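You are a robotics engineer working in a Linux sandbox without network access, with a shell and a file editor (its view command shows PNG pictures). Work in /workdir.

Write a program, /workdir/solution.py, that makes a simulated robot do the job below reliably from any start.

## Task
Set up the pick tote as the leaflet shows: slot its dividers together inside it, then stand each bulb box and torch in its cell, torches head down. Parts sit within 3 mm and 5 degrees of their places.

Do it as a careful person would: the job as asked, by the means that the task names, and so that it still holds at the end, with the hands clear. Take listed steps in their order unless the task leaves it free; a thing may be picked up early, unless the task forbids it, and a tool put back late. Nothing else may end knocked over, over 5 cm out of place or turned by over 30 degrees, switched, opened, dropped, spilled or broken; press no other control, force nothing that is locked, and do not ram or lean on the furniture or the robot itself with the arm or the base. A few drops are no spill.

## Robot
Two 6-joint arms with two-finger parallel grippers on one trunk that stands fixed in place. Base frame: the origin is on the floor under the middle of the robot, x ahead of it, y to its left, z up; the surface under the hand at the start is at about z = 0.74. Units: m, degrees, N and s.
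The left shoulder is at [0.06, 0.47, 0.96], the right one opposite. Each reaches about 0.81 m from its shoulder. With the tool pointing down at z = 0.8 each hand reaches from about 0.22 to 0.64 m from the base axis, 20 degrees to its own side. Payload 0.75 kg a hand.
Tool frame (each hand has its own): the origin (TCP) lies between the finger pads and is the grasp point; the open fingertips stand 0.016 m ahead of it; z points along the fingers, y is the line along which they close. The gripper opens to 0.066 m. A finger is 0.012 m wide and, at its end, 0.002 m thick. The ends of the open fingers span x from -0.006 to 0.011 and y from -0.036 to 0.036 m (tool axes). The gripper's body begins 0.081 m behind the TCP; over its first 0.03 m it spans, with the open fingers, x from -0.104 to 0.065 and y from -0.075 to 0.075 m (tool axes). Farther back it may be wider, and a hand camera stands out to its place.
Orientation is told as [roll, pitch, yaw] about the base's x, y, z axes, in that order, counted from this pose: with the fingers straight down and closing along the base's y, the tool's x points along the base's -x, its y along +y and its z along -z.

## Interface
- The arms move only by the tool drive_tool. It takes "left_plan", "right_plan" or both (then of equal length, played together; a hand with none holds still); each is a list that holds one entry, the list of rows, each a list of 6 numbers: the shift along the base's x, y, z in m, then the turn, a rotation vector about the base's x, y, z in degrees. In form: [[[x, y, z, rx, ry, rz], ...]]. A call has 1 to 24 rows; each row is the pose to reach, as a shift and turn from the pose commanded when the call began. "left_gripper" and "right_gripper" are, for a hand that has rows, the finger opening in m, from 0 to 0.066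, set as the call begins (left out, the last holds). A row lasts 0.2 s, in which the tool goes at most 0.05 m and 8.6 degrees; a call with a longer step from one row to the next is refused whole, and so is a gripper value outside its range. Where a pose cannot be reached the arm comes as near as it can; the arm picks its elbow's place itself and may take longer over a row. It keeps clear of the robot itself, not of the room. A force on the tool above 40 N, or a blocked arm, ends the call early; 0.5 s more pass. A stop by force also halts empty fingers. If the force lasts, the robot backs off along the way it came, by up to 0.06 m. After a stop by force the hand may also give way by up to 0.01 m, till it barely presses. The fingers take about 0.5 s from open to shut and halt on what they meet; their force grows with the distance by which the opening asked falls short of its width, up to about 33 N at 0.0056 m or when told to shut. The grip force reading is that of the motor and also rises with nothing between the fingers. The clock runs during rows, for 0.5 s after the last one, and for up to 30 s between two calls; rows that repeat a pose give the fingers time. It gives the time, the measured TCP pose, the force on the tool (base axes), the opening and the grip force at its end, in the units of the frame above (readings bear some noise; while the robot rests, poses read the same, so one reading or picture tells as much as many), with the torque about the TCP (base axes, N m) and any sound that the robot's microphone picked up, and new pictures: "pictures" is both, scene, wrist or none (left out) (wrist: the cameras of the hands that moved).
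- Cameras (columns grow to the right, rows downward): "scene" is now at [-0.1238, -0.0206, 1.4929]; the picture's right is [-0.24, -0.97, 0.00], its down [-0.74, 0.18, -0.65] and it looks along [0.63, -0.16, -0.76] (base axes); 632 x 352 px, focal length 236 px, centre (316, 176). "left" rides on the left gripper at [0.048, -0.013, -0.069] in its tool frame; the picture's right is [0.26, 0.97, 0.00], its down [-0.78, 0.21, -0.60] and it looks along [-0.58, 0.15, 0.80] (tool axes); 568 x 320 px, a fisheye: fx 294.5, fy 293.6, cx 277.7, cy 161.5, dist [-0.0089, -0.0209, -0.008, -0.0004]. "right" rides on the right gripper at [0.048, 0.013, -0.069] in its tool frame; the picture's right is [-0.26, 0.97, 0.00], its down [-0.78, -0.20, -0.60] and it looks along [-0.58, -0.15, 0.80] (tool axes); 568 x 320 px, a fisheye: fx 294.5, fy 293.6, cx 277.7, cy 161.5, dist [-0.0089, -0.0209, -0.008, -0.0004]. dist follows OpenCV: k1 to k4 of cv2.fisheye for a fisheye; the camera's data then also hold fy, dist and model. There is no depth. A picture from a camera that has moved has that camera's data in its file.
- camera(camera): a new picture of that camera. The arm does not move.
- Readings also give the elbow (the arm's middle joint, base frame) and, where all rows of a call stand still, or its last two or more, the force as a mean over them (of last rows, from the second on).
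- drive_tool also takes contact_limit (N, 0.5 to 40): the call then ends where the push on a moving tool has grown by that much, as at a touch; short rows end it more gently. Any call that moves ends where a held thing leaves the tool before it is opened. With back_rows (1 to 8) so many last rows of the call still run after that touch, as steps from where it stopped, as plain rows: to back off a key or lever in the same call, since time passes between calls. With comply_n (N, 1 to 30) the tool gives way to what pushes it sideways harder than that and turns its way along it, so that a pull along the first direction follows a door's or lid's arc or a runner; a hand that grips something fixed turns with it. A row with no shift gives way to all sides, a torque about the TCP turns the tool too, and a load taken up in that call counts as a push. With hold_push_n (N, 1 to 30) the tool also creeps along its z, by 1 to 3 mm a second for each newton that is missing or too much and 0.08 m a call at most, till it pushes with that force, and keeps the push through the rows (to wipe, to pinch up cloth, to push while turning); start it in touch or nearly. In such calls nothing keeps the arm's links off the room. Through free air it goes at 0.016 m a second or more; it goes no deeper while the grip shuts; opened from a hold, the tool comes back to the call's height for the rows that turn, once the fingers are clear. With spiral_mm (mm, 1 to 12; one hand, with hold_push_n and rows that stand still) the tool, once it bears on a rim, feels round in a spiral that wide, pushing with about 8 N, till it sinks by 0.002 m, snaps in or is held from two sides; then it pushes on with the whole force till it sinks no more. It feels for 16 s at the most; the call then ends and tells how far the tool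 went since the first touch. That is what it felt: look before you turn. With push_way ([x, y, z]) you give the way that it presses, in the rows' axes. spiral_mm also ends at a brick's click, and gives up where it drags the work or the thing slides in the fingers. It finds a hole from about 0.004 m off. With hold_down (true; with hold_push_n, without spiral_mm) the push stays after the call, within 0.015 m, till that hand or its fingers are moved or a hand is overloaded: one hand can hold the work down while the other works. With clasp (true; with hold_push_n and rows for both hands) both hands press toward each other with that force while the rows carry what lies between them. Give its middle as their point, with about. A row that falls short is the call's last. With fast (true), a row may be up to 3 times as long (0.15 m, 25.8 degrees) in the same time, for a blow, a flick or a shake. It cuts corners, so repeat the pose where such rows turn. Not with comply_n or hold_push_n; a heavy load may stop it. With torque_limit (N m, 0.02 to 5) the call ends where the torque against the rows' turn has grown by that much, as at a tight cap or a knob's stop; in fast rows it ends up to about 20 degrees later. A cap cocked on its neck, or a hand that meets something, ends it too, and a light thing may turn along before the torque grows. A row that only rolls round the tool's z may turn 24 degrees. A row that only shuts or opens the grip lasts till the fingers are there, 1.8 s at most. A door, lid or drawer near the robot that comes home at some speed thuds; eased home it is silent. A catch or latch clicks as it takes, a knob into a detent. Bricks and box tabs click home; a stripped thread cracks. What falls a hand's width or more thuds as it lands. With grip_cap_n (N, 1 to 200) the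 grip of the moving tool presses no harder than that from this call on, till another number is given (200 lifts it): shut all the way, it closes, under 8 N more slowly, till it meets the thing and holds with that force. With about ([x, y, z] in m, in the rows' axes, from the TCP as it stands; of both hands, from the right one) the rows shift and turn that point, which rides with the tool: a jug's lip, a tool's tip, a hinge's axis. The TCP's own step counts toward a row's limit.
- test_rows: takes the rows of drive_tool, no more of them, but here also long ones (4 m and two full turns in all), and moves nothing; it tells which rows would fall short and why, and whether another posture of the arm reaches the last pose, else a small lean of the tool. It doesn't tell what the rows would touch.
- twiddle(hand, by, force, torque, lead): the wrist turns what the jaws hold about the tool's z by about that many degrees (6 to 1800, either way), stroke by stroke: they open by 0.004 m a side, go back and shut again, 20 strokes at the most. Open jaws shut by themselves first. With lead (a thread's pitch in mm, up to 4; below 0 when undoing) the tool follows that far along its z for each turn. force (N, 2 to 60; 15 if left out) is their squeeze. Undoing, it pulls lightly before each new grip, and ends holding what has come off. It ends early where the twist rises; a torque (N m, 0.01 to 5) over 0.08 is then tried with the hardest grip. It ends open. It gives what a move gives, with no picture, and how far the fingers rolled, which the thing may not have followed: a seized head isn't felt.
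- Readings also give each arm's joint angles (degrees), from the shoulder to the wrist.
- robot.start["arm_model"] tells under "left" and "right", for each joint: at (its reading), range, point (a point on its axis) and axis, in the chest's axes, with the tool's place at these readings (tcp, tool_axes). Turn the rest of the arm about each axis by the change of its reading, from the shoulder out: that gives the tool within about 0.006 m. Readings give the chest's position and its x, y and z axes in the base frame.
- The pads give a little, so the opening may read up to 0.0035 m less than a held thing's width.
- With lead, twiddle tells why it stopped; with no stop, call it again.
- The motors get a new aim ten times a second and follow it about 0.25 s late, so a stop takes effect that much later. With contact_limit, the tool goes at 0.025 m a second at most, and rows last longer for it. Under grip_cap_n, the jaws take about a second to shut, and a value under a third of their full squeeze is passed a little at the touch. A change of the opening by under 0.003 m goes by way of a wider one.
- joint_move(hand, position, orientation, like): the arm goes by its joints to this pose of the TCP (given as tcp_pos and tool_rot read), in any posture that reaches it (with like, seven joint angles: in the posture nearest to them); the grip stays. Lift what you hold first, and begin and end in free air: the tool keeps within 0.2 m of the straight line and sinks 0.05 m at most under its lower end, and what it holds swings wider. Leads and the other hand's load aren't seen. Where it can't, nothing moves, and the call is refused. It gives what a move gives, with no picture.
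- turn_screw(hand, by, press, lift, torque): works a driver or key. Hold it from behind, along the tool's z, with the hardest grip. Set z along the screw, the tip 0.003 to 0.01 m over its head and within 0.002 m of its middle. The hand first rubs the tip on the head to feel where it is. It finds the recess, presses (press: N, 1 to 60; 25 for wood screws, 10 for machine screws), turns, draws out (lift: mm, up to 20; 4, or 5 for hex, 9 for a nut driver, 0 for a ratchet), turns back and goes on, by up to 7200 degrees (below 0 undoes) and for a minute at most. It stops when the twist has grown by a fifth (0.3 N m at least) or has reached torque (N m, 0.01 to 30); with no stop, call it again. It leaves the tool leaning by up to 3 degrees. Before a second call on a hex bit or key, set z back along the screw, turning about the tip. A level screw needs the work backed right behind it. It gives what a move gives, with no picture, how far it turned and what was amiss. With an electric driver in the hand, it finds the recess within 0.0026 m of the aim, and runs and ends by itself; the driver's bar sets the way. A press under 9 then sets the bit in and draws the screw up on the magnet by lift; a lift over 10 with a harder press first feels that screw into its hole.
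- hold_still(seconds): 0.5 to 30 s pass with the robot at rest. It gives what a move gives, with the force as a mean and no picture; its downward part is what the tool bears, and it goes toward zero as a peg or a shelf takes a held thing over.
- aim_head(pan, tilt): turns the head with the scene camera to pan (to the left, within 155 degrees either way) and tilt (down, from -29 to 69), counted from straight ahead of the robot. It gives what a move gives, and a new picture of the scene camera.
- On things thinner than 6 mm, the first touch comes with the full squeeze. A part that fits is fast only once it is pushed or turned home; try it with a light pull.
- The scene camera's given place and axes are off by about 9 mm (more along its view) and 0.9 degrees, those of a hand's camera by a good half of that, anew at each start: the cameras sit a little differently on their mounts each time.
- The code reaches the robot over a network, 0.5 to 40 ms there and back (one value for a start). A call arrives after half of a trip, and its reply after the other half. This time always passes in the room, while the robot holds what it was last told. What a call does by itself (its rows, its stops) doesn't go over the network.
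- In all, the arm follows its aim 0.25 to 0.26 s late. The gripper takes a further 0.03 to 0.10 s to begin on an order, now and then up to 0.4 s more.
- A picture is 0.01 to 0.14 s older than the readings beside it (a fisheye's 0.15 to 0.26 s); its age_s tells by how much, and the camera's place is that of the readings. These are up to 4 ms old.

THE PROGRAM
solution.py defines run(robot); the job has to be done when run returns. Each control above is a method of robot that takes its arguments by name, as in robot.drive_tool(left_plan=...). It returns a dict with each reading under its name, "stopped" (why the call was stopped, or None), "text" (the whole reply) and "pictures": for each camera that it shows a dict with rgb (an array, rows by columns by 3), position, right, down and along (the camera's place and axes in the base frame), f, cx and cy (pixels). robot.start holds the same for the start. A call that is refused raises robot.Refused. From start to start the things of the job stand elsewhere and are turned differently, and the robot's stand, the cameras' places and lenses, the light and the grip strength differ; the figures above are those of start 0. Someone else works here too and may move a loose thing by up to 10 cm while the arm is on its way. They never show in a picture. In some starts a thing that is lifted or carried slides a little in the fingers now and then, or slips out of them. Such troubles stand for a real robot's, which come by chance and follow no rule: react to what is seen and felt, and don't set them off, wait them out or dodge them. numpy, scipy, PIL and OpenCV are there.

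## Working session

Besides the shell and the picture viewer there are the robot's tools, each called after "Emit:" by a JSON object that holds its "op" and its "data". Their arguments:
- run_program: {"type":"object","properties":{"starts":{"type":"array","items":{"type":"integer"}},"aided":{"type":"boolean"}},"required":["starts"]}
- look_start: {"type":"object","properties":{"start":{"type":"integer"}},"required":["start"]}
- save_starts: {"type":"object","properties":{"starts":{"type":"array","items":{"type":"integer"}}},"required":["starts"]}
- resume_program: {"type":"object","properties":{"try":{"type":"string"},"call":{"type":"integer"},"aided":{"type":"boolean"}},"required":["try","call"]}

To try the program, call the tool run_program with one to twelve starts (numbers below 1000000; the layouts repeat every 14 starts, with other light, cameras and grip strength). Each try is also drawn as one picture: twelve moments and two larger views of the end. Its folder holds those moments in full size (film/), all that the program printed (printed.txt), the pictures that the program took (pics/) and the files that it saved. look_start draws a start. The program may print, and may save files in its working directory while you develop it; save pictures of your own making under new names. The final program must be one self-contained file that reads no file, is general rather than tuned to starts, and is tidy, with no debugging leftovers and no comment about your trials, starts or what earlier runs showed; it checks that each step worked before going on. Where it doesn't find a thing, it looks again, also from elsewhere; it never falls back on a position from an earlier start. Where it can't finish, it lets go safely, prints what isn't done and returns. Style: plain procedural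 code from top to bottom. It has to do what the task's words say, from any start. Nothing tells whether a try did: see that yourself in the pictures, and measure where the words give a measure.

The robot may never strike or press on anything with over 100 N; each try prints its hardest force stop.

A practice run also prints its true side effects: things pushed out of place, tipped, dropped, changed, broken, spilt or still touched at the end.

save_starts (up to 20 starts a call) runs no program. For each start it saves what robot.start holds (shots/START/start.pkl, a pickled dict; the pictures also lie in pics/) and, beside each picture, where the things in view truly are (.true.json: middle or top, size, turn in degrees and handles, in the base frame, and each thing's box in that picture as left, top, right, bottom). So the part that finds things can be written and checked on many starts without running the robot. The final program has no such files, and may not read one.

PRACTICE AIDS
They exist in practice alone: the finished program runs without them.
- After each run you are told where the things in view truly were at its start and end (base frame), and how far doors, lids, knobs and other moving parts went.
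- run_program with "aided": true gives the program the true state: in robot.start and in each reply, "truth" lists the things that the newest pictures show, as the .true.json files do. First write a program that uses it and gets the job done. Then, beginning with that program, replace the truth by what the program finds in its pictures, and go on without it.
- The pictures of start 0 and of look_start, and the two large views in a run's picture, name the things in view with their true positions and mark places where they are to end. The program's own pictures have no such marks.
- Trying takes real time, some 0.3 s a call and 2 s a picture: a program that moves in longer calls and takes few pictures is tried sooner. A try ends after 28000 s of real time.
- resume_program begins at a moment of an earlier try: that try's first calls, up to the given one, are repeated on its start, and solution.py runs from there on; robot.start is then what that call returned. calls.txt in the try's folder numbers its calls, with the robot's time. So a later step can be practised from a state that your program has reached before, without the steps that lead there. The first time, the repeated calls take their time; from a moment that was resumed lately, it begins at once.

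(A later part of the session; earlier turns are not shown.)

```bash
cd /workdir && cat m/d_vision.py m/e_room.py
```

```text
# ---------------------------------------------------------------- pictures

def make_view(picture):
    rgb = picture["rgb"].astype(np.float32)
    left, _, right = np.linalg.svd(np.array([picture["right"], picture["down"], picture["along"]]).T)
    pose = shift(*picture["position"])
    pose[:3, :3] = left @ right
    return dict(image=cv2.GaussianBlur(rgb, (0, 0), 0.6), pose=pose, lens=picture.get("dist"),
                focal=np.array([picture["f"], picture.get("fy", picture["f"])]),
                centre=np.array([picture["cx"], picture["cy"]]), clear=np.ones(rgb.shape[:2], np.uint8))


def bulge(lens, angle):
    square = angle * angle
    return 1 + square * (lens[0] + square * (lens[1] + square * (lens[2] + square * lens[3])))


def to_pixels(view, local):
    """Pixels of points given in the camera's frame."""
    if view["lens"] is None:
        scale = 1 / np.maximum(local[..., 2], 1e-3)
    else:
        radius = np.hypot(local[..., 0], local[..., 1]) + 1e-9
        angle = np.minimum(np.arctan2(radius, local[..., 2]), 1.5)
        scale = angle * bulge(view["lens"], angle) / radius
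    return local[..., :2] * scale[..., None] * view["focal"] + view["centre"]


def project(view, points):
    return to_pixels(view, (points - view["pose"][:3, 3]) @ view["pose"][:3, :3])


def rays_of(view, pixels):
    flat = (pixels - view["centre"]) / view["focal"]
    radius = length(flat) + 1e-9
    angle = np.arctan(radius)
    if view["lens"] is not None:
        for _ in range(6):
            angle = np.minimum(radius / bulge(view["lens"], angle), 1.4)
    local = np.concatenate([flat * (np.sin(angle) / radius)[..., None], np.cos(angle)[..., None]], -1)
    return local @ view["pose"][:3, :3].T


def sample(image, pixels):
    """The image at these pixels, interpolated; zero outside it."""
    flat = pixels.reshape(-1, 2).astype(np.float32)
    grid = np.resize(flat, (len(flat) // 1024 + 1, 1024, 2)) if len(flat) else np.zeros((1, 1, 2), np.float32)
    values = cv2.remap(image, grid, None, cv2.INTER_LINEAR).reshape((-1,) + image.shape[2:])
    return values[:len(flat)].reshape(pixels.shape[:-1] + image.shape[2:])


def mask_fingers(view, mount, opening):
    """Marks where a hand camera sees neither the fingers nor the rim of its lens."""
    clear = np.zeros(view["clear"].shape, np.uint8)
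    cv2.circle(clear, tuple(int(c) for c in view["centre"]), int(0.97 * view["focal"][0]), 1, -1)
    for corners, _ in finger_parts(opening):
        outline = np.linspace(corners[:, None], corners[None], 5).reshape(-1, 3)
        pixels = to_pixels(view, carried(inverse(mount), outline))
        cv2.fillConvexPoly(clear, cv2.convexHull(pixels.round().astype(np.int32)), 0)
    view["clear"] = cv2.erode(clear, np.ones((7, 7)), borderValue=0)


# ---------------------------------------------------------------- fitting shapes to edges

SHAPE_ERROR = 0.0003


def expected_edges(view, targets, things):
    """Points on the targets' edges that this view should show, with the change of colour across each."""
    eye = view["pose"][:3, 3]
    edges = np.vstack([t["shape"]["edges"] @ t["pose"][:3, :3].T + [t["pose"][:3, 3], *np.zeros((3, 3))] for t in targets])
    facing = np.einsum("nij,nj->ni", edges[:, 2:], eye - edges[:, 0]) > 0
    sharp = (edges[:, 2] * edges[:, 3]).sum(1) < 0.93
    edges = edges[(facing[:, 0] != facing[:, 1]) | (facing[:, 0] & sharp)]
    pixels = project(view, edges[:, 0])
    along = project(view, edges[:, 0] + 1e-4 * edges[:, 1]) - pixels
    keep = (sample(view["clear"], pixels) > 0) & (length(along) > 0.008)
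    points, pixels, along = edges[keep, 0], pixels[keep], unit(along[keep])
    across = along[:, ::-1] * [-1, 1]
    probes = pixels + np.array([-1.3, -0.15, 0.15, 1.3])[:, None, None] * across
    depth, _, colour, _ = cast(things, eye, rays_of(view, probes.reshape(-1, 2)))
    depth, colour = depth.reshape(4, -1), colour.reshape(4, -1, 3)
    change = colour[2] - colour[1]
    contrast = length(change) / (colour[1] + colour[2] + 20).mean(1)
    distance = length(points - eye)
    keep = ((np.abs(depth[1:3].min(0) - distance) < 0.001 + 0.012 * distance) & (contrast > 0.2)
            & (length(colour[0] - colour[1]) < 8) & (length(colour[3] - colour[2]) < 8))
    return dict(points=points[keep], pixels=pixels[keep], along=along[keep], across=across[keep],
                change=unit(change[keep]), contrast=contrast[keep])


def find_edges(view, edges, reach):
    """For each expected edge point, how many pixels across it the edge lies, and how sure that is."""
    steps = np.arange(-reach - 1.0, reach + 2)
    grid = (edges["pixels"][:, None, None] + steps[:, None, None] * edges["across"][:, None, None]
            + np.array([-1.2, 0, 1.2])[:, None] * edges["along"][:, None, None])
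    colour = sample(view["image"], grid).mean(2)
    slope = np.einsum("nsk,nk->ns", colour[:, 2:] - colour[:, :-2], edges["change"])
    strength = slope / (colour[:, 1:-1].mean(2) + 12) * (sample(view["clear"], grid[:, 1:-1, 1]) > 0)
    steps, strength = steps[2:-2], strength[:, 1:-1]
    peak = (slope[:, 1:-1] >= slope[:, :-2]) & (slope[:, 1:-1] > slope[:, 2:]) & (strength > 0.07)
    score = peak * np.minimum(strength / (0.6 * edges["contrast"][:, None]), 1) * np.exp(-1.4 * (steps / reach) ** 2)
    rows, best = np.arange(len(score)), score.argmax(1)
    before, top, after = slope[rows, best], slope[rows, best + 1], slope[rows, best + 2]
    fine = np.clip(0.5 * (before - after) / np.minimum(before - 2 * top + after, -1e-6), -0.6, 0.6)
    return steps[best] + fine, peak.any(1) * np.clip(strength[rows, best] / 0.3, 0, 1)


def edge_slopes(view, edges, pivot):
    """How the edge points move across themselves in the picture when they are nudged about the pivot."""
    points = edges["points"]
    slopes = ((project(view, points + 1e-5 * np.eye(3)[:, None]) - edges["pixels"]) * edges["across"]).sum(-1).T / 1e-5
    return np.hstack([slopes, np.cross(points - pivot, slopes)])


def fit_edges(mover, views, targets, things, doubt, reaches, prior=None):
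    """Moves a thing or a view till the targets' edges lie on those in the pictures.

    doubt is the covariance of the mover's pose about prior. Returns the number of edge points that agree, the number
    expected, and the weight (inverse covariance) that the pictures give to the pose.
    """
    prior = mover["pose"] if prior is None else prior
    sign, hold = -1 if "image" in mover else 1, inverse(doubt)
    for reach in reaches:
        found = []
        for view in views:
            edges = expected_edges(view, targets, things)
            found.append(np.c_[(*find_edges(view, edges, reach), sign * edge_slopes(view, edges, mover["pose"][:3, 3]))])
        found = np.vstack(found)
        slack = np.hypot(1, SHAPE_ERROR * length(found[:, 2:5]))
        error, sure, slopes, step = found[:, 0] / slack, found[:, 1], found[:, 2:] / slack[:, None], np.zeros(6)
        for k in range(6):
            scale = max(0.6, reach / 2.5 * 0.75 ** k)
            trust = sure / (1 + ((error - slopes @ step) / scale) ** 2) ** 2 / (2 * scale) ** 2
            weight = (slopes.T * trust) @ slopes
            step = np.linalg.solve(weight + hold, (slopes.T * trust) @ error + hold @ offset(prior, mover["pose"]))
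        mover["pose"] = nudge(mover["pose"], step)
    return int(((sure > 0) & (np.abs(error - slopes @ step) < 0.9)).sum()), len(error), weight


# ---------------------------------------------------------------- searching by colour

HUES = dict(red=(-22, 7), orange=(9, 25), wood=(25, 38.5), yellow=(38.5, 58), green=(85, 165), blue=(196, 236), purple=(244, 300))
LOOKS = list(HUES) + ["dark", "grey", "bright"]

# How well a pixel of each look agrees with a surface of each tint.
AGREES = dict(tote=dict(dark=1, grey=-0.5, bright=-1, wood=-1, yellow=-1),
              board=dict(grey=1, bright=0.6, dark=-1, wood=-1, yellow=-1),
              wood=dict(wood=1, grey=-0.7, bright=-0.3, dark=-0.2),
              white=dict(bright=1, grey=0.2, wood=-1, yellow=-1, dark=-0.3),
              yellow=dict(yellow=1, grey=-0.7, bright=-0.7, dark=-0.7, wood=-0.5),
              black=dict(dark=0.7, grey=-0.5, bright=-0.7, wood=-0.7, red=-0.5, green=-0.5),
              handle=dict(blue=1, grey=-0.5, bright=-0.5, wood=-0.7, dark=-0.3),
              tape=dict(wood=0.1, grey=-0.5, blue=-0.5),
              paper=dict(bright=1, grey=-0.3, wood=-1, dark=-0.3),
              **{name: {name: 1, "wood": -0.7, "grey": -0.4, "bright": -0.3, "dark": -0.2}
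                 for name in ("blue", "orange", "purple", "red", "green")})
AGREEMENT = np.array([[AGREES[tint].get(look, 0) for look in LOOKS] for tint in COLOURS], np.float32)


def ramp(value, low, high):
    return np.clip((value - low) / (high - low), 0, 1)


def neutral_colour(pixels):
    """The colour of the grey board among these pixels."""
    pixels = pixels[(pixels.max(1) < 1.15 * pixels.min(1)) & (pixels.max(1) > 70)]
    return np.median(pixels, 0) if len(pixels) > 20 else np.full(3, 110.0)


def classify(view, neutral):
    """Stores for each pixel how much it has of each look."""
    image = (view["image"] / neutral * [0.975, 1, 0.985]).astype(np.float32)
    hue, saturation, value = cv2.split(cv2.cvtColor(image, cv2.COLOR_RGB2HSV))
    hue = np.where(hue > 320, hue - 360, hue) - 12 * (saturation - 0.6)
    colourful = ramp(saturation * value / (value + 0.06), 0.24, 0.37)
    looks = [colourful * ramp(hue, low - 1.5, low + 1.5) * ramp(hue, high + 1.5, high - 1.5) for low, high in HUES.values()]
    dark = np.maximum(ramp(value, 0.7, 0.55), ramp(image[..., 2] / (image[..., 0] + 0.01), 1.07, 1.13) * ramp(value, 1.1, 0.9))
    bright = ramp(value, 1.2, 1.4)
    looks += [(1 - colourful) * share for share in (dark, (1 - dark) * (1 - bright), (1 - dark) * bright)]
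    view["looks"], view["neutral"] = np.stack(looks, -1) * view["clear"][..., None], neutral


def agreement_maps(view, tints, blur=0.0):
    maps = {tint: view["looks"] @ AGREEMENT[tint] for tint in np.unique(tints)}
    return {tint: cv2.GaussianBlur(image, (0, 0), blur) if blur else image for tint, image in maps.items()}


def colour_score(view, maps, patches, poses):
    """For each pose of the patches in the camera's frame, the area that agrees with the picture less the area that doesn't."""
    poses = poses.astype(np.float32)
    local = carried(poses, patches["points"].astype(np.float32))
    facing = np.maximum(-(unit(local) * (patches["normals"].astype(np.float32) @ poses[:, :3, :3].swapaxes(1, 2))).sum(-1), 0)
    pixels, weight = to_pixels(view, local), facing * patches["patch"]
    return sum((sample(image, pixels[:, patches["point_tints"] == tint]) * weight[:, patches["point_tints"] == tint]).sum(1)
               for tint, image in maps.items())


def anneal(score, guesses, jitter, rounds=8, keep=12, brood=8):
    """Random search from a population of guesses. jitter is a square root of the first round's covariance."""
    values = score(guesses)
    for k in range(rounds):
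        best = np.argsort(-values)[:keep]
        children = np.repeat(guesses[best], brood, 0)
        children += RANDOM.normal(size=children.shape) @ jitter.T * 0.75 ** k * RANDOM.uniform(0.3, 1.3, (len(children), 1))
        guesses, values = np.vstack([guesses[best], children]), np.r_[values[best], score(children)]
    return guesses[values.argmax()], values.max()


def flat_poses(places, z):
    return shift(places[..., 0], places[..., 1], z) @ spin("z", places[..., 2])


def scene_patches(things, eye):
    """Patches of the things, in the world frame, that are not hidden from this eye. Small things count for more."""
    points = np.vstack([carried(t["pose"], t["shape"]["points"]) for t in things])
    normals = np.vstack([t["shape"]["normals"] @ t["pose"][:3, :3].T for t in things])
    tints = np.concatenate([t["shape"]["point_tints"] for t in things])
    area = np.concatenate([np.full(len(t["shape"]["points"]), t["shape"]["patch"]) for t in things])
    seen = cast(things, eye, unit(points - eye))[0] > length(points - eye) - 0.003
    return dict(points=points[seen], normals=normals[seen], point_tints=tints[seen], patch=np.sqrt(area[seen]))


def search_camera(view, things, doubt):
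    """Moves the view, within its doubt, to where the colours of the things agree best with the picture."""
    prior, root = view["pose"], np.linalg.cholesky(doubt)
    patches = scene_patches(things, prior[:3, 3])
    fair = 0.7 * view["clear"].astype(np.float32)
    steps, scale = np.vstack([np.zeros(6), RANDOM.normal(size=(400, 6))]), 0.6
    for blur in (5.0, 1.5):
        maps = {tint: image - fair for tint, image in agreement_maps(view, patches["point_tints"], blur).items()}
        step, _ = anneal(lambda s: colour_score(view, maps, patches, inverse(nudge(prior, s @ root.T))) - 0.003 * (s * s).sum(1),
                         steps, scale * np.eye(6), 7)
        steps, scale = step + 0.15 * RANDOM.normal(size=(60, 6)), 0.15
    view["pose"] = nudge(prior, root @ step)


# ---------------------------------------------------------------- room for the arms

CELL, GRID = 0.0015, (700, 1300)
GRID_CORNER = np.array([0.0, -0.975])
PAD = np.array([0.0035, 0.0, 0.009])
HAND_BLOCKS = [(-0.03, 0.03, -0.076, 0.076, -0.1, -0.075), (-0.106, -0.055, -0.024, 0.024, -0.135, -0.085),
               (0.037, 0.066, -0.028, 0.028, -0.09, -0.06), (-0.033, 0.033, -0.03, 0.03, -0.225, -0.1)]


def height_map(things):
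    """The top of everything on the table, on a grid."""
    heights = np.full(GRID, TABLE_Z, np.float32)
    for thing in things:
        if thing["kind"] == "table":
            continue
        for corners, planes in zip(thing["shape"]["parts"], thing["shape"]["planes"].swapaxes(0, 1)):
            corners, planes = carried(thing["pose"], corners), planes @ inverse(thing["pose"])
            cells = np.clip(((corners[:, :2] - GRID_CORNER) / CELL).round().astype(np.int32), 0, np.array(GRID) - 1)
            low, high = cells.min(0), cells.max(0) + 1
            inside = np.zeros(high - low, np.uint8)
            cv2.fillConvexPoly(inside, cv2.convexHull((cells - low)[:, ::-1].copy()), 1)
            x, y = np.mgrid[low[0]:high[0], low[1]:high[1]] * CELL + GRID_CORNER[:, None, None]
            top = np.full(x.shape, corners[:, 2].max())
            for a, b, c, d in planes[planes[:, 2] > 0.2]:
                top = np.minimum(top, -(a * x + b * y + d) / c)
            window = heights[low[0]:high[0], low[1]:high[1]]
            window[:] = np.maximum(window, top * inside)
    return {0: heights}


def ground_map(things):
    """The level on which things stand: the table, the board and the floor of the tote."""
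    return height_map(of_kind(things, "board") + [dict(tote, shape=TOTE_FLOOR) for tote in of_kind(things, "tote")])


def depth_under(room, points, margin):
    """How far points lie under the tops of things that have been grown by a margin in mm."""
    if margin not in room:
        size = 2 * round(margin / 1000 / CELL) + 1
        kernel = cv2.getStructuringElement(cv2.MORPH_ELLIPSE if size < 12 else cv2.MORPH_RECT, (size, size))
        room[margin] = cv2.dilate(room[0], kernel) + margin / 1000
    cells = ((points[..., :2] - GRID_CORNER.astype(np.float32)) / np.float32(CELL) + 0.5).astype(np.int32)
    return room[margin][np.clip(cells[..., 0], 0, GRID[0] - 1), np.clip(cells[..., 1], 0, GRID[1] - 1)] - points[..., 2]


def finger_points(opening):
    levels = np.r_[np.linspace(0.0158, -0.03, 11), -0.04, -0.05, -0.064]
    x0, x1, t0, t1 = (np.interp(-levels, -FINGER[:, 0], FINGER[:, k]) for k in range(1, 5))
    return np.vstack([np.c_[x, side * (opening / 2 + t), levels] for side in (-1, 1) for x in (x0, x1) for t in (t0, t1)])


def hand_points():
    points = []
    for extent in HAND_BLOCKS:
        axes = [np.linspace(a, b, int((b - a) / 0.024) + 2) for a, b in zip(extent[::2], extent[1::2])]
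        points += [p for p in itertools.product(*axes) if any(c in (axis[0], axis[-1]) for c, axis in zip(p, axes))]
    return np.array(points)


HAND_POINTS = hand_points()
HAND_TIPS = np.array([(0, 0, 0.016), (0, 0.076, -0.09), (0, -0.076, -0.09), (-0.106, 0, -0.11), (0.066, 0, -0.07)])


def touches(room, poses, points, margin):
    return (depth_under(room, carried(poses.astype(np.float32), points.astype(np.float32)), margin) > 0).any(-1)


def arm_touches(room, arm, joints):
    """Whether the forearm comes near a thing, or the hand near the arm's own base."""
    elbow, wrist, tool = arm_poses(arm["hand"], joints, arm["calibration"])
    line = np.linspace(elbow[..., :3, 3], wrist[..., :3, 3], 6, axis=-2)
    from_base = length(carried(tool, HAND_TIPS)[..., :2] - [0.06, 0.47 * SIDE[arm["hand"]]])
    return (depth_under(room, line, 48) > 0).any(-1) | (from_base < 0.125).any(-1)


def path_is_free(room, arm, path):
    """Whether the arm, and what it holds, passes well clear of everything."""
    tools = arm_poses(arm["hand"], path, arm["calibration"])[2]
    points = np.vstack([HAND_POINTS, finger_points(arm["opening"])[::3]])
    if arm["load"] is not None:
        points = np.vstack([points, carried(arm["in_hand"], arm["load"]["shape"]["points"][::2])])
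    return not (touches(room, tools, points, arm["margin"]).any() or arm_touches(room, arm, path).any())
```

```bash
cd /workdir && cat m/f_motion.py m/g_survey.py
```

```text
# ---------------------------------------------------------------- moving the arms

WIDE_OPEN = 0.066
SIDEWAYS_FIRST = np.array([1, 1, 0.35])
FRICTION = np.array([0.33, 0.75, 0.4, 0.15, 0.15, 0.3])


def make_arm(robot, hand):
    """aim is what the motors were told; the joints come to rest at aim + sag + trim - friction * way."""
    arm = dict(robot=robot, hand=hand, calibration=NOMINAL, doubt=np.diag(DOUBT ** 2), sights=[], mounts=[],
               fix=np.eye(4), aim=None, aim_known=False, margin=40, load=None, in_hand=None,
               servo=np.c_[np.zeros(6), FRICTION], servo_doubt=np.tile(np.diag([0.15, 0.12]) ** 2, (6, 1, 1)))
    take_reply(arm, robot.start)
    return arm


def take_reply(arm, reply):
    arm["reply"] = reply
    arm["joints"] = joints_for(arm["hand"], read_tool(arm["hand"], reply))
    arm["opening"] = reply[arm["hand"] + "_grip_width"]
    if arm["load"] is not None:
        arm["load"]["pose"] = tool_pose(arm) @ arm["in_hand"]


def tool_pose(arm):
    return arm["fix"] @ arm_poses(arm["hand"], arm["joints"], arm["calibration"])[2]


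def joints_to(arm, tool):
    return joints_for(arm["hand"], inverse(arm["fix"]) @ tool, arm["calibration"])


def sag(joints):
    """Degrees by which the soft joints give way under the arm's weight."""
    _, upper, elbow, roll, pitch, _ = np.radians(np.moveaxis(joints, -1, 0))
    sin, cos = np.sin(upper + elbow), np.cos(upper + elbow)
    at_elbow = 3.3 * sin + 0.59 * (sin * np.cos(pitch) + cos * np.sin(pitch) * np.cos(roll))
    return np.stack([0 * sin, 0.16 * (at_elbow + 5.79 * np.sin(upper + 0.196)), 0.2 * at_elbow,
                     -0.62 * sin * np.sin(pitch) * np.sin(roll),
                     0.59 * (cos * np.sin(pitch) + sin * np.cos(pitch) * np.cos(roll)), 0 * sin], -1)


def lag(arm, joints, way):
    """Reading less aim, once the joints have come to rest after moving this way."""
    return sag(joints) + arm["servo"][:, 0] - arm["servo"][:, 1] * way


def learn_lag(arm, way):
    for j in np.nonzero(np.abs(way) > 0.99)[0]:
        terms, doubt = np.array([1, -way[j]]), arm["servo_doubt"][j] + np.diag([0.05, 0.02]) ** 2
        surprise = (arm["joints"] - arm["aim"] - lag(arm, arm["joints"], way))[j]
        gain = doubt @ terms / (terms @ doubt @ terms + 0.17 ** 2)
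        arm["servo"][j] += gain * np.clip(surprise, -0.6, 0.6)
        arm["servo_doubt"][j] = doubt - np.outer(gain, terms @ doubt)


def step_sizes(hand, path):
    """Each step of a path of joints, as a share of the longest that a row may be."""
    tools = arm_poses(hand, path)[2]
    steps = offset(tools[1:], tools[:-1])
    return np.maximum(length(steps[:, :3]) / 0.05, np.degrees(length(steps[:, 3:])) / 8.6)


def refined(path, pieces):
    return np.vstack([np.linspace(a, b, n + 1)[1:] for a, b, n in zip(path, path[1:], pieces)])


def timed(hand, corners, speed):
    """Rows along a path of joints that set off and arrive gently; speed is a share of the top speed."""
    path = np.vstack([corners[:1], refined(corners, np.abs(np.diff(corners, axis=0)).max(1).astype(int) // 3 + 1)])
    covered = np.r_[0, np.cumsum(step_sizes(hand, path) + 1e-6)] / speed
    full = int(np.ceil(max(covered[-1] - 1.4, 0)))
    shares = np.cumsum([0.5] + [1] * full + [0.55, 0.25, 0.1] if covered[-1] > 0.7 else [0.75, 0.25])
    return np.stack([np.interp(shares / shares[-1] * covered[-1], covered, column) for column in path.T], 1)


def send(arm, aims, **options):
    """Plays motor aims as rows. Returns why the robot stopped early, or None."""
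    hand = arm["hand"]
    for _ in range(3):
        aims = np.vstack([arm["aim"], aims])
        aims = refined(aims, (step_sizes(hand, aims) / 0.93).astype(int) + 1)
    for rows in np.array_split(aims, (len(aims) + 23) // 24):
        steps = offset(arm_poses(hand, rows)[2], arm_poses(hand, arm["aim"])[2])
        steps[:, 3:] = np.degrees(steps[:, 3:])
        take_reply(arm, arm["robot"].drive_tool(**{hand + "_plan": [steps.tolist()]}, **options))
        arm["aim"] = rows[-1]
        stopped = arm["reply"]["stopped"] or ("fell short" if np.abs(arm["joints"] - arm["aim"])[:5].max() > 7 else None)
        if stopped:
            print("   STOP", hand, stopped, arm["aim"], arm["joints"], arm["reply"]["text"][-300:])  #DBG
            arm["aim"], arm["aim_known"] = arm["joints"] - lag(arm, arm["joints"], 0), False
            return stopped
    return None


def follow(arm, corners, speed=0.6, free=True, **options):
    """Takes the joints through these corners, allowing for sag and friction. free says that nothing is touched."""
    path = timed(arm["hand"], np.vstack([arm["joints"], corners]), speed)
    trailing, aims = arm["joints"], []
    for joints in path:
        trailing = np.clip(trailing, joints - 0.1, joints + 0.1)
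        way = (joints - trailing) / 0.1
        aims.append(joints - lag(arm, joints, way))
    stopped = send(arm, aims + aims[-1:], **options)
    dbg_servo(arm, path, way, speed, free, stopped)  #DBG
    if free and not stopped and arm["aim_known"]:
        learn_lag(arm, way)
    return stopped


def straight(arm, start, goal):
    """Joints along a straight line between two tool poses."""
    step = offset(goal, start)
    count = int(length(step[:3]) / 0.012 + length(step[3:]) / 0.08) + 1
    return np.clip(joints_to(arm, nudge(start, np.outer(np.arange(1, count + 1) / count, step))), LOWEST - 6, HIGHEST + 4)


def glide(arm, goal, speed=0.3, **options):
    return follow(arm, straight(arm, tool_pose(arm), goal), speed, **options)


def settle(arm, goal, points, tolerance, tries=5):
    """Corrects the arm till these points, given in the tool frame, are where the goal has them."""
    for _ in range(tries):
        miss = length((carried(goal, points) - carried(tool_pose(arm), points)) * SIDEWAYS_FIRST).max()
        print("      settle %.2f" % (miss * 1000), (joints_to(arm, goal) - arm["joints"]).round(2))  #DBG
        if miss < tolerance or glide(arm, goal, 0.15):
            break


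def set_fingers(arm, opening, **options):
    return send(arm, [arm["aim"]] * 3, **{arm["hand"] + "_gripper": float(opening)}, **options)


def take_aim(arm, joints):
    """Goes by the joints to a pose in free air, which also makes the motors' aim known."""
    tool = arm_poses(arm["hand"], joints)[2]
    turn = Rotation.from_matrix((tool @ TOOL_DOWN)[:3, :3]).as_euler("xyz", degrees=True)
    signs = np.where([1, 0, 0, 1, 0, 1], -SIDE[arm["hand"]], 1)
    take_reply(arm, arm["robot"].joint_move(hand=arm["hand"], position=tool[:3, 3].tolist(), orientation=turn.tolist(),
                                            like=np.insert(joints * signs, 2, 0).tolist()))
    arm["aim"], arm["aim_known"] = joints, not arm["reply"]["stopped"]


def way_up(room, arm, joints):
    """Joints that take the tool straight up from here till the hand and its load are clear of everything."""
    tool, path = arm["fix"] @ arm_poses(arm["hand"], joints, arm["calibration"])[2], [joints]
    for rise in np.arange(0.015, 0.3, 0.015):
        if path_is_free(room, arm, np.array(path[-1:])):
            return np.array(path + [np.clip(joints_to(arm, shift(z=rise + 0.01) @ tool), LOWEST, HIGHEST)])
        path.append(np.clip(joints_to(arm, shift(z=rise) @ tool), LOWEST, HIGHEST))


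def way_across(room, arm, start, goal):
    """Corners of a free path between two clear postures, by way of a higher one where the direct path is blocked."""
    middle = (start + goal) / 2
    higher = [middle + [0, -back, bend, 0, 0, 0] for back in (6, 12, 20, 30, 45) for bend in (0, back / 2, back)]
    detours = [[]] + [[via] for via in higher]
    detours += [[np.r_[start[0], via[1:3], start[3:]], np.r_[goal[0], via[1:3], goal[3:]]] for via in higher]
    for detour in detours + [[np.r_[end[0], PARKED[1:3], end[3:]] for end in (start, goal)]]:
        corners = np.clip([start, *detour, goal], LOWEST - 6, HIGHEST + 4)
        if path_is_free(room, arm, refined(corners, [24] * len(corners))):
            break
    return corners


def airspace(arm, things):
    """The room for long moves, which stay higher than any loose thing can be, wherever it is."""
    return {0: np.maximum(height_map(without(things, arm["load"]))[0], BOARD_Z + HEIGHT["torch"])}


def rise(arm, things):
    rising = way_up(airspace(arm, things), arm, arm["joints"])
    stopped = follow(arm, rising, 0.35) if len(rising) > 2 else None
    if not arm["aim_known"]:
        take_aim(arm, arm["joints"] - lag(arm, arm["joints"], 0))
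    return stopped


def travel(arm, things, goal, **options):
    """Up, and across to the lowest clear pose over the goal's joints."""
    stopped, room = rise(arm, things), airspace(arm, things)
    arm["fix"] = np.eye(4)
    corners = way_across(room, arm, way_up(room, arm, arm["joints"])[-1], way_up(room, arm, goal)[-1])
    return stopped or follow(arm, corners, 0.75 if arm["load"] is None else 0.55, **options)


PARKED = np.array([0, -28, 108, 0, 85, 0])


def park(arm, things):
    if np.abs(arm["joints"] - PARKED).max() > 8:
        travel(arm, things, PARKED)


# ---------------------------------------------------------------- finding the kit and calibrating the arms

KIT = ("table", "board", "tote", "long", "short")
HEAD_DOUBT = spread(9, 9, 12, 1, 1, 1)


def make_kit(pose):
    return ([make_thing("table", table_shape(), pose), make_thing("board", board_shape(), pose),
             make_thing("tote", tote_shape(), pose @ shift(TOTE_AHEAD))]
            + [make_thing(kind, long_shape() if kind == "long" else short_shape(), pose @ shift(x, y), "yellow" if kind == "long" else "white")
               for kind, x, y in STANDS])


def head_view(picture):
    view = make_view(picture)
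    view["clear"] = cv2.erode(view["clear"], np.ones((7, 7)), borderValue=0)
    return view


def board_colour(view, things):
    """The board's colour in this view, from the pixels that should show it."""
    pixels = np.stack(np.mgrid[0:view["clear"].shape[1]:6, 0:view["clear"].shape[0]:6], -1).reshape(-1, 2)
    pixels = pixels[view["clear"][pixels[:, 1], pixels[:, 0]] > 0]
    x, y = pixels[cast(things, view["pose"][:3, 3], rays_of(view, pixels))[1] == TINT["board"]].T
    return view["image"][y, x]


def search_flat(view, patches, z, xs, ys, yaws):
    """The place on the table where these patches agree best with the view, and the share of them that agrees."""
    maps, to_camera = agreement_maps(view, patches["point_tints"], 1.0), inverse(view["pose"])

    def score(places, maps=maps):
        poses = to_camera @ flat_poses(places, z)
        return colour_score(view, maps, patches, poses) / length(poses[:, :3, 3]) ** 2

    guesses = np.array(list(itertools.product(xs, ys, yaws)), float)
    place, value = anneal(score, guesses, np.diag([0.012, 0.012, 5]), 9)
    whole = score(place[None], {tint: np.ones_like(maps[tint]) for tint in maps})
    return flat_poses(place, z), value / max(whole[0], 1e-9)


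def find_kit(picture):
    """The kit as the head camera sees it, and that view set right against it; None if the kit isn't in the picture."""
    view = head_view(picture)
    things = make_kit(shift(0.45, 0, BOARD_Z))
    classify(view, neutral_colour(board_colour(view, things)))
    patches = scene_patches(things, view["pose"][:3, 3])
    patches["points"] = patches["points"] - things[0]["pose"][:3, 3]
    pose, share = search_flat(view, patches, BOARD_Z, np.arange(0.33, 0.6, 0.03), np.arange(-0.33, 0.34, 0.03), (-12, 0, 12))
    print("kit", pose[:3, 3].round(4), heading(pose), share)  #DBG
    if share < 0.35:
        return None
    things = make_kit(pose)
    fit_edges(view, [view], things, things, HEAD_DOUBT, (4, 3, 2, 2))
    classify(view, neutral_colour(board_colour(view, things)))
    return things, view


def find_surroundings(view, things):
    """The leaflet, the tape gun and the label feeder, which the arms have to keep clear of."""
    x, y = things[0]["pose"][:2, 3]
    found = []
    for kind, shape, xs, ys, yaws in (("leaflet", leaflet_shape(), (0.15, 0.4), (-0.35, 0.35), (-15, 0, 15)),
                                      ("gun", tape_gun_shape(), (0.0, 0.4), (-0.75, -0.42), range(-180, 180, 20)),
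                                      ("feeder", feeder_shape(), (0.0, 0.3), (0.45, 0.7), (0,))):
        pose, share = search_flat(view, shape, TABLE_Z, x + np.arange(*xs, 0.025), y + np.arange(*ys, 0.025), yaws)
        print(kind, pose[:3, 3].round(4), heading(pose), share)  #DBG
        if share > 0.12:
            found.append(make_thing(kind, shape, pose, "blue" if kind == "gun" else None))
            fit_edges(found[-1], [view], found[-1:], things + found, spread(8, 8, 0.1, 0.05, 0.05, 2), (3, 2))
    return found


def fit_fingers(arm, views):
    """Finds how the camera sits on the hand, from the outline that the open fingers have in all of its pictures."""
    view = dict(views[0], pose=camera_mount(arm["hand"], NOMINAL))
    brightest = np.max([v["image"].max(2) for v in views], 0)
    labels = cv2.connectedComponents((brightest > 0.68 * np.median(brightest[:60])).astype(np.uint8))[1]
    outline = cv2.GaussianBlur((labels == np.bincount(labels[:60].ravel())[1:].argmax() + 1) * np.float32(150), (0, 0), 1.5)
    view["clear"] = cv2.erode(view["clear"], np.ones((7, 7)), borderValue=0)
    tips = make_thing("fingers", make_shape(finger_parts(WIDE_OPEN, FINGER[:2]), 0.001), np.eye(4))
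    things = [make_thing("fingers", make_shape(finger_parts(WIDE_OPEN)), np.eye(4)),
              make_thing("backdrop", make_shape([block(-3, 3, -3, 3, 0.2, 0.3, "white")], 9), np.eye(4))]
    prior, doubt = view["pose"], np.diag(DOUBT[MOUNT] ** 2)
    for image, reaches in ((outline, (70, 50, 35, 20, 10, 5)), (brightest, (4, 2, 2))):
        view["image"] = np.dstack([image] * 3)
        agree, expected, weight = fit_edges(view, [view], [tips], things, doubt, reaches, prior)
    print("fingers", arm["hand"], agree, expected, (offset(view["pose"], prior) * [1e3, 1e3, 1e3, 57, 57, 57]).round(2))  #DBG
    if agree < 0.6 * expected:
        return False
    arm["mounts"] = [(view["pose"], weight @ inverse(np.eye(6) + spread(0.15, 0.15, 0.15, 0.05, 0.05, 0.05) @ weight))]
    calibrate(arm)
    return True


def raw_view(arm):
    """A picture from the hand, once the arm has come to rest."""
    take_reply(arm, arm["robot"].hold_still(seconds=0.5))
    return dict(make_view(arm["robot"].camera(camera=arm["hand"])["pictures"][arm["hand"]]), joints=arm["joints"])


def place_view(arm, view):
    """Puts a hand camera's view where the arm's model has it, and returns the covariance of that pose."""
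    poses, slopes = camera_slopes(arm["hand"], view["joints"][None], arm["calibration"])
    view["pose"] = arm["fix"] @ poses[0]
    return slopes[0] @ arm["doubt"] @ slopes[0].T + 1.5 * MODEL_NOISE


def anchor(arm, view, things):
    """Fits a hand camera's view to the kit and, if it fits well, adds it to the arm's calibration."""
    doubt = place_view(arm, view)
    prior, landmarks = view["pose"], of_kind(without(things, arm["load"]), "board", "tote", "long", "short")
    blur = 294 * np.sqrt(np.trace(doubt[3:, 3:]) + np.trace(doubt[:3, :3]) / 0.25 ** 2)
    starts = [prior]
    if blur > 4:
        search_camera(view, of_kind(things, *KIT), doubt)
        starts = [shift(y=y) @ view["pose"] for y in (0, -0.003, 0.003)]
    fits = []
    for start in starts:
        view["pose"] = start
        fits.append((*fit_edges(view, [view], landmarks, things, doubt, (5, 4, 3, 2, 2) if blur > 4 else (4, 3, 2), prior), view["pose"]))
        if fits[-1][0] > 0.85 * fits[-1][1]:
            break
    agree, expected, weight, view["pose"] = max(fits, key=lambda fit: fit[0] / (fit[1] + 1))
    good = agree > (max(150, 0.62 * expected) if blur > 4 else max(30, 0.5 * expected))
    print("   anchor", arm["hand"], "blur %.1f" % blur, [f[:2] for f in fits], (offset(view["pose"], prior) * [1e3, 1e3, 1e3, 57, 57, 57]).round(2), good)  #DBG
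    if not good:
        view["pose"] = prior
    elif all(np.abs(joints - view["joints"]).max() > 12 for joints, _, _ in arm["sights"]):
        alone = nudge(view["pose"], np.linalg.solve(weight + 1e-3 * inverse(doubt), np.linalg.solve(doubt, offset(view["pose"], prior))))
        arm["sights"].append((view["joints"], alone, weight))
        calibrate(arm)
    return good


def viewpoints(arm, things, target, distance):
    """Joints from which the hand camera sees the target past the fingers, and the direction in which it looks."""
    yaw, pitch, roll = np.array(list(itertools.product(range(0, 360, 20), (-35, -20, -5, 10), (-25, 0, 25)))).T
    tools = spin("z", yaw) @ spin("y", pitch) @ spin("x", roll) @ TOOL_DOWN
    mount = camera_mount(arm["hand"], arm["calibration"])
    sight = mount[:3, :3] @ unit(np.array([0, -0.27, 1]))
    tools[:, :3, 3] = target - tools[:, :3, :3] @ (mount[:3, 3] + distance * sight)
    joints = joints_for(arm["hand"], tools, arm["calibration"])
    room = height_map(without(things, arm["load"]))
    good = (joint_room(joints) > 3) & (tools[:, 2, 3] > 0.86 + arm["margin"] / 1000) & (tools[:, 0, 3] > 0.18)
    good &= ~touches(room, tools, np.vstack([HAND_POINTS, finger_points(WIDE_OPEN)]), arm["margin"]) & ~arm_touches(room, arm, joints)
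    return joints[good], tools[good, :3, :3] @ sight


def calibration_views(arm, things, spots):
    """Pictures of these spots on the board, from postures that differ as much as they can."""
    views = []
    for x, y, distance in spots:
        joints, _ = viewpoints(arm, things, carried(things[0]["pose"], np.array([[x, y, 0.02]]))[0], distance)
        joints = joints[np.abs(joints[:, 5]) < 130]
        if len(joints):
            before = np.array([view["joints"] for view in views] + [PARKED])
            novelty = length((joints[:, None] - before) * [1, 1, 1, 1, 1, 0.35]).min(1)
            travel(arm, things, joints[novelty.argmax()], **{arm["hand"] + "_gripper": WIDE_OPEN})
            views.append(raw_view(arm))
    return views


def calibrate_arm(arm, things):
    """Measures the arm against the kit. Returns the views that it took, or None if that failed."""
    side = SIDE[arm["hand"]]
    spots = [(0, 0.04 * side, 0.3), (0, 0, 0.26), (0.02, 0.08 * side, 0.25), (-0.02, -0.03 * side, 0.3),
             (0, 0.15 * side, 0.28), (0.05, 0.25 * side, 0.33), (-0.03, 0.27 * side, 0.3)]
    for _ in range(3):
        views = calibration_views(arm, things, spots + RANDOM.normal(0, 0.01, (len(spots), 3)))
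        arm.update(calibration=NOMINAL, sights=[], mounts=[])
        if len(views) > 3 and fit_views(arm, things, views):
            arm["margin"] = 14
            return views
    return None


def fit_views(arm, things, views):
    if not fit_fingers(arm, views):
        return False
    for view in views:
        place_view(arm, view)
        mask_fingers(view, camera_mount(arm["hand"], arm["calibration"]), WIDE_OPEN)
    arm["neutral"] = neutral_colour(np.vstack([board_colour(view, things) for view in views]))
    for view in views:
        classify(view, arm["neutral"])
    missed = [view for view in views if not anchor(arm, view, things)]
    missed = [view for view in missed if not anchor(arm, view, things)]
    for view in views:
        place_view(arm, view)
    return len(missed) <= 2 and len(views) - len(missed) > 3
```

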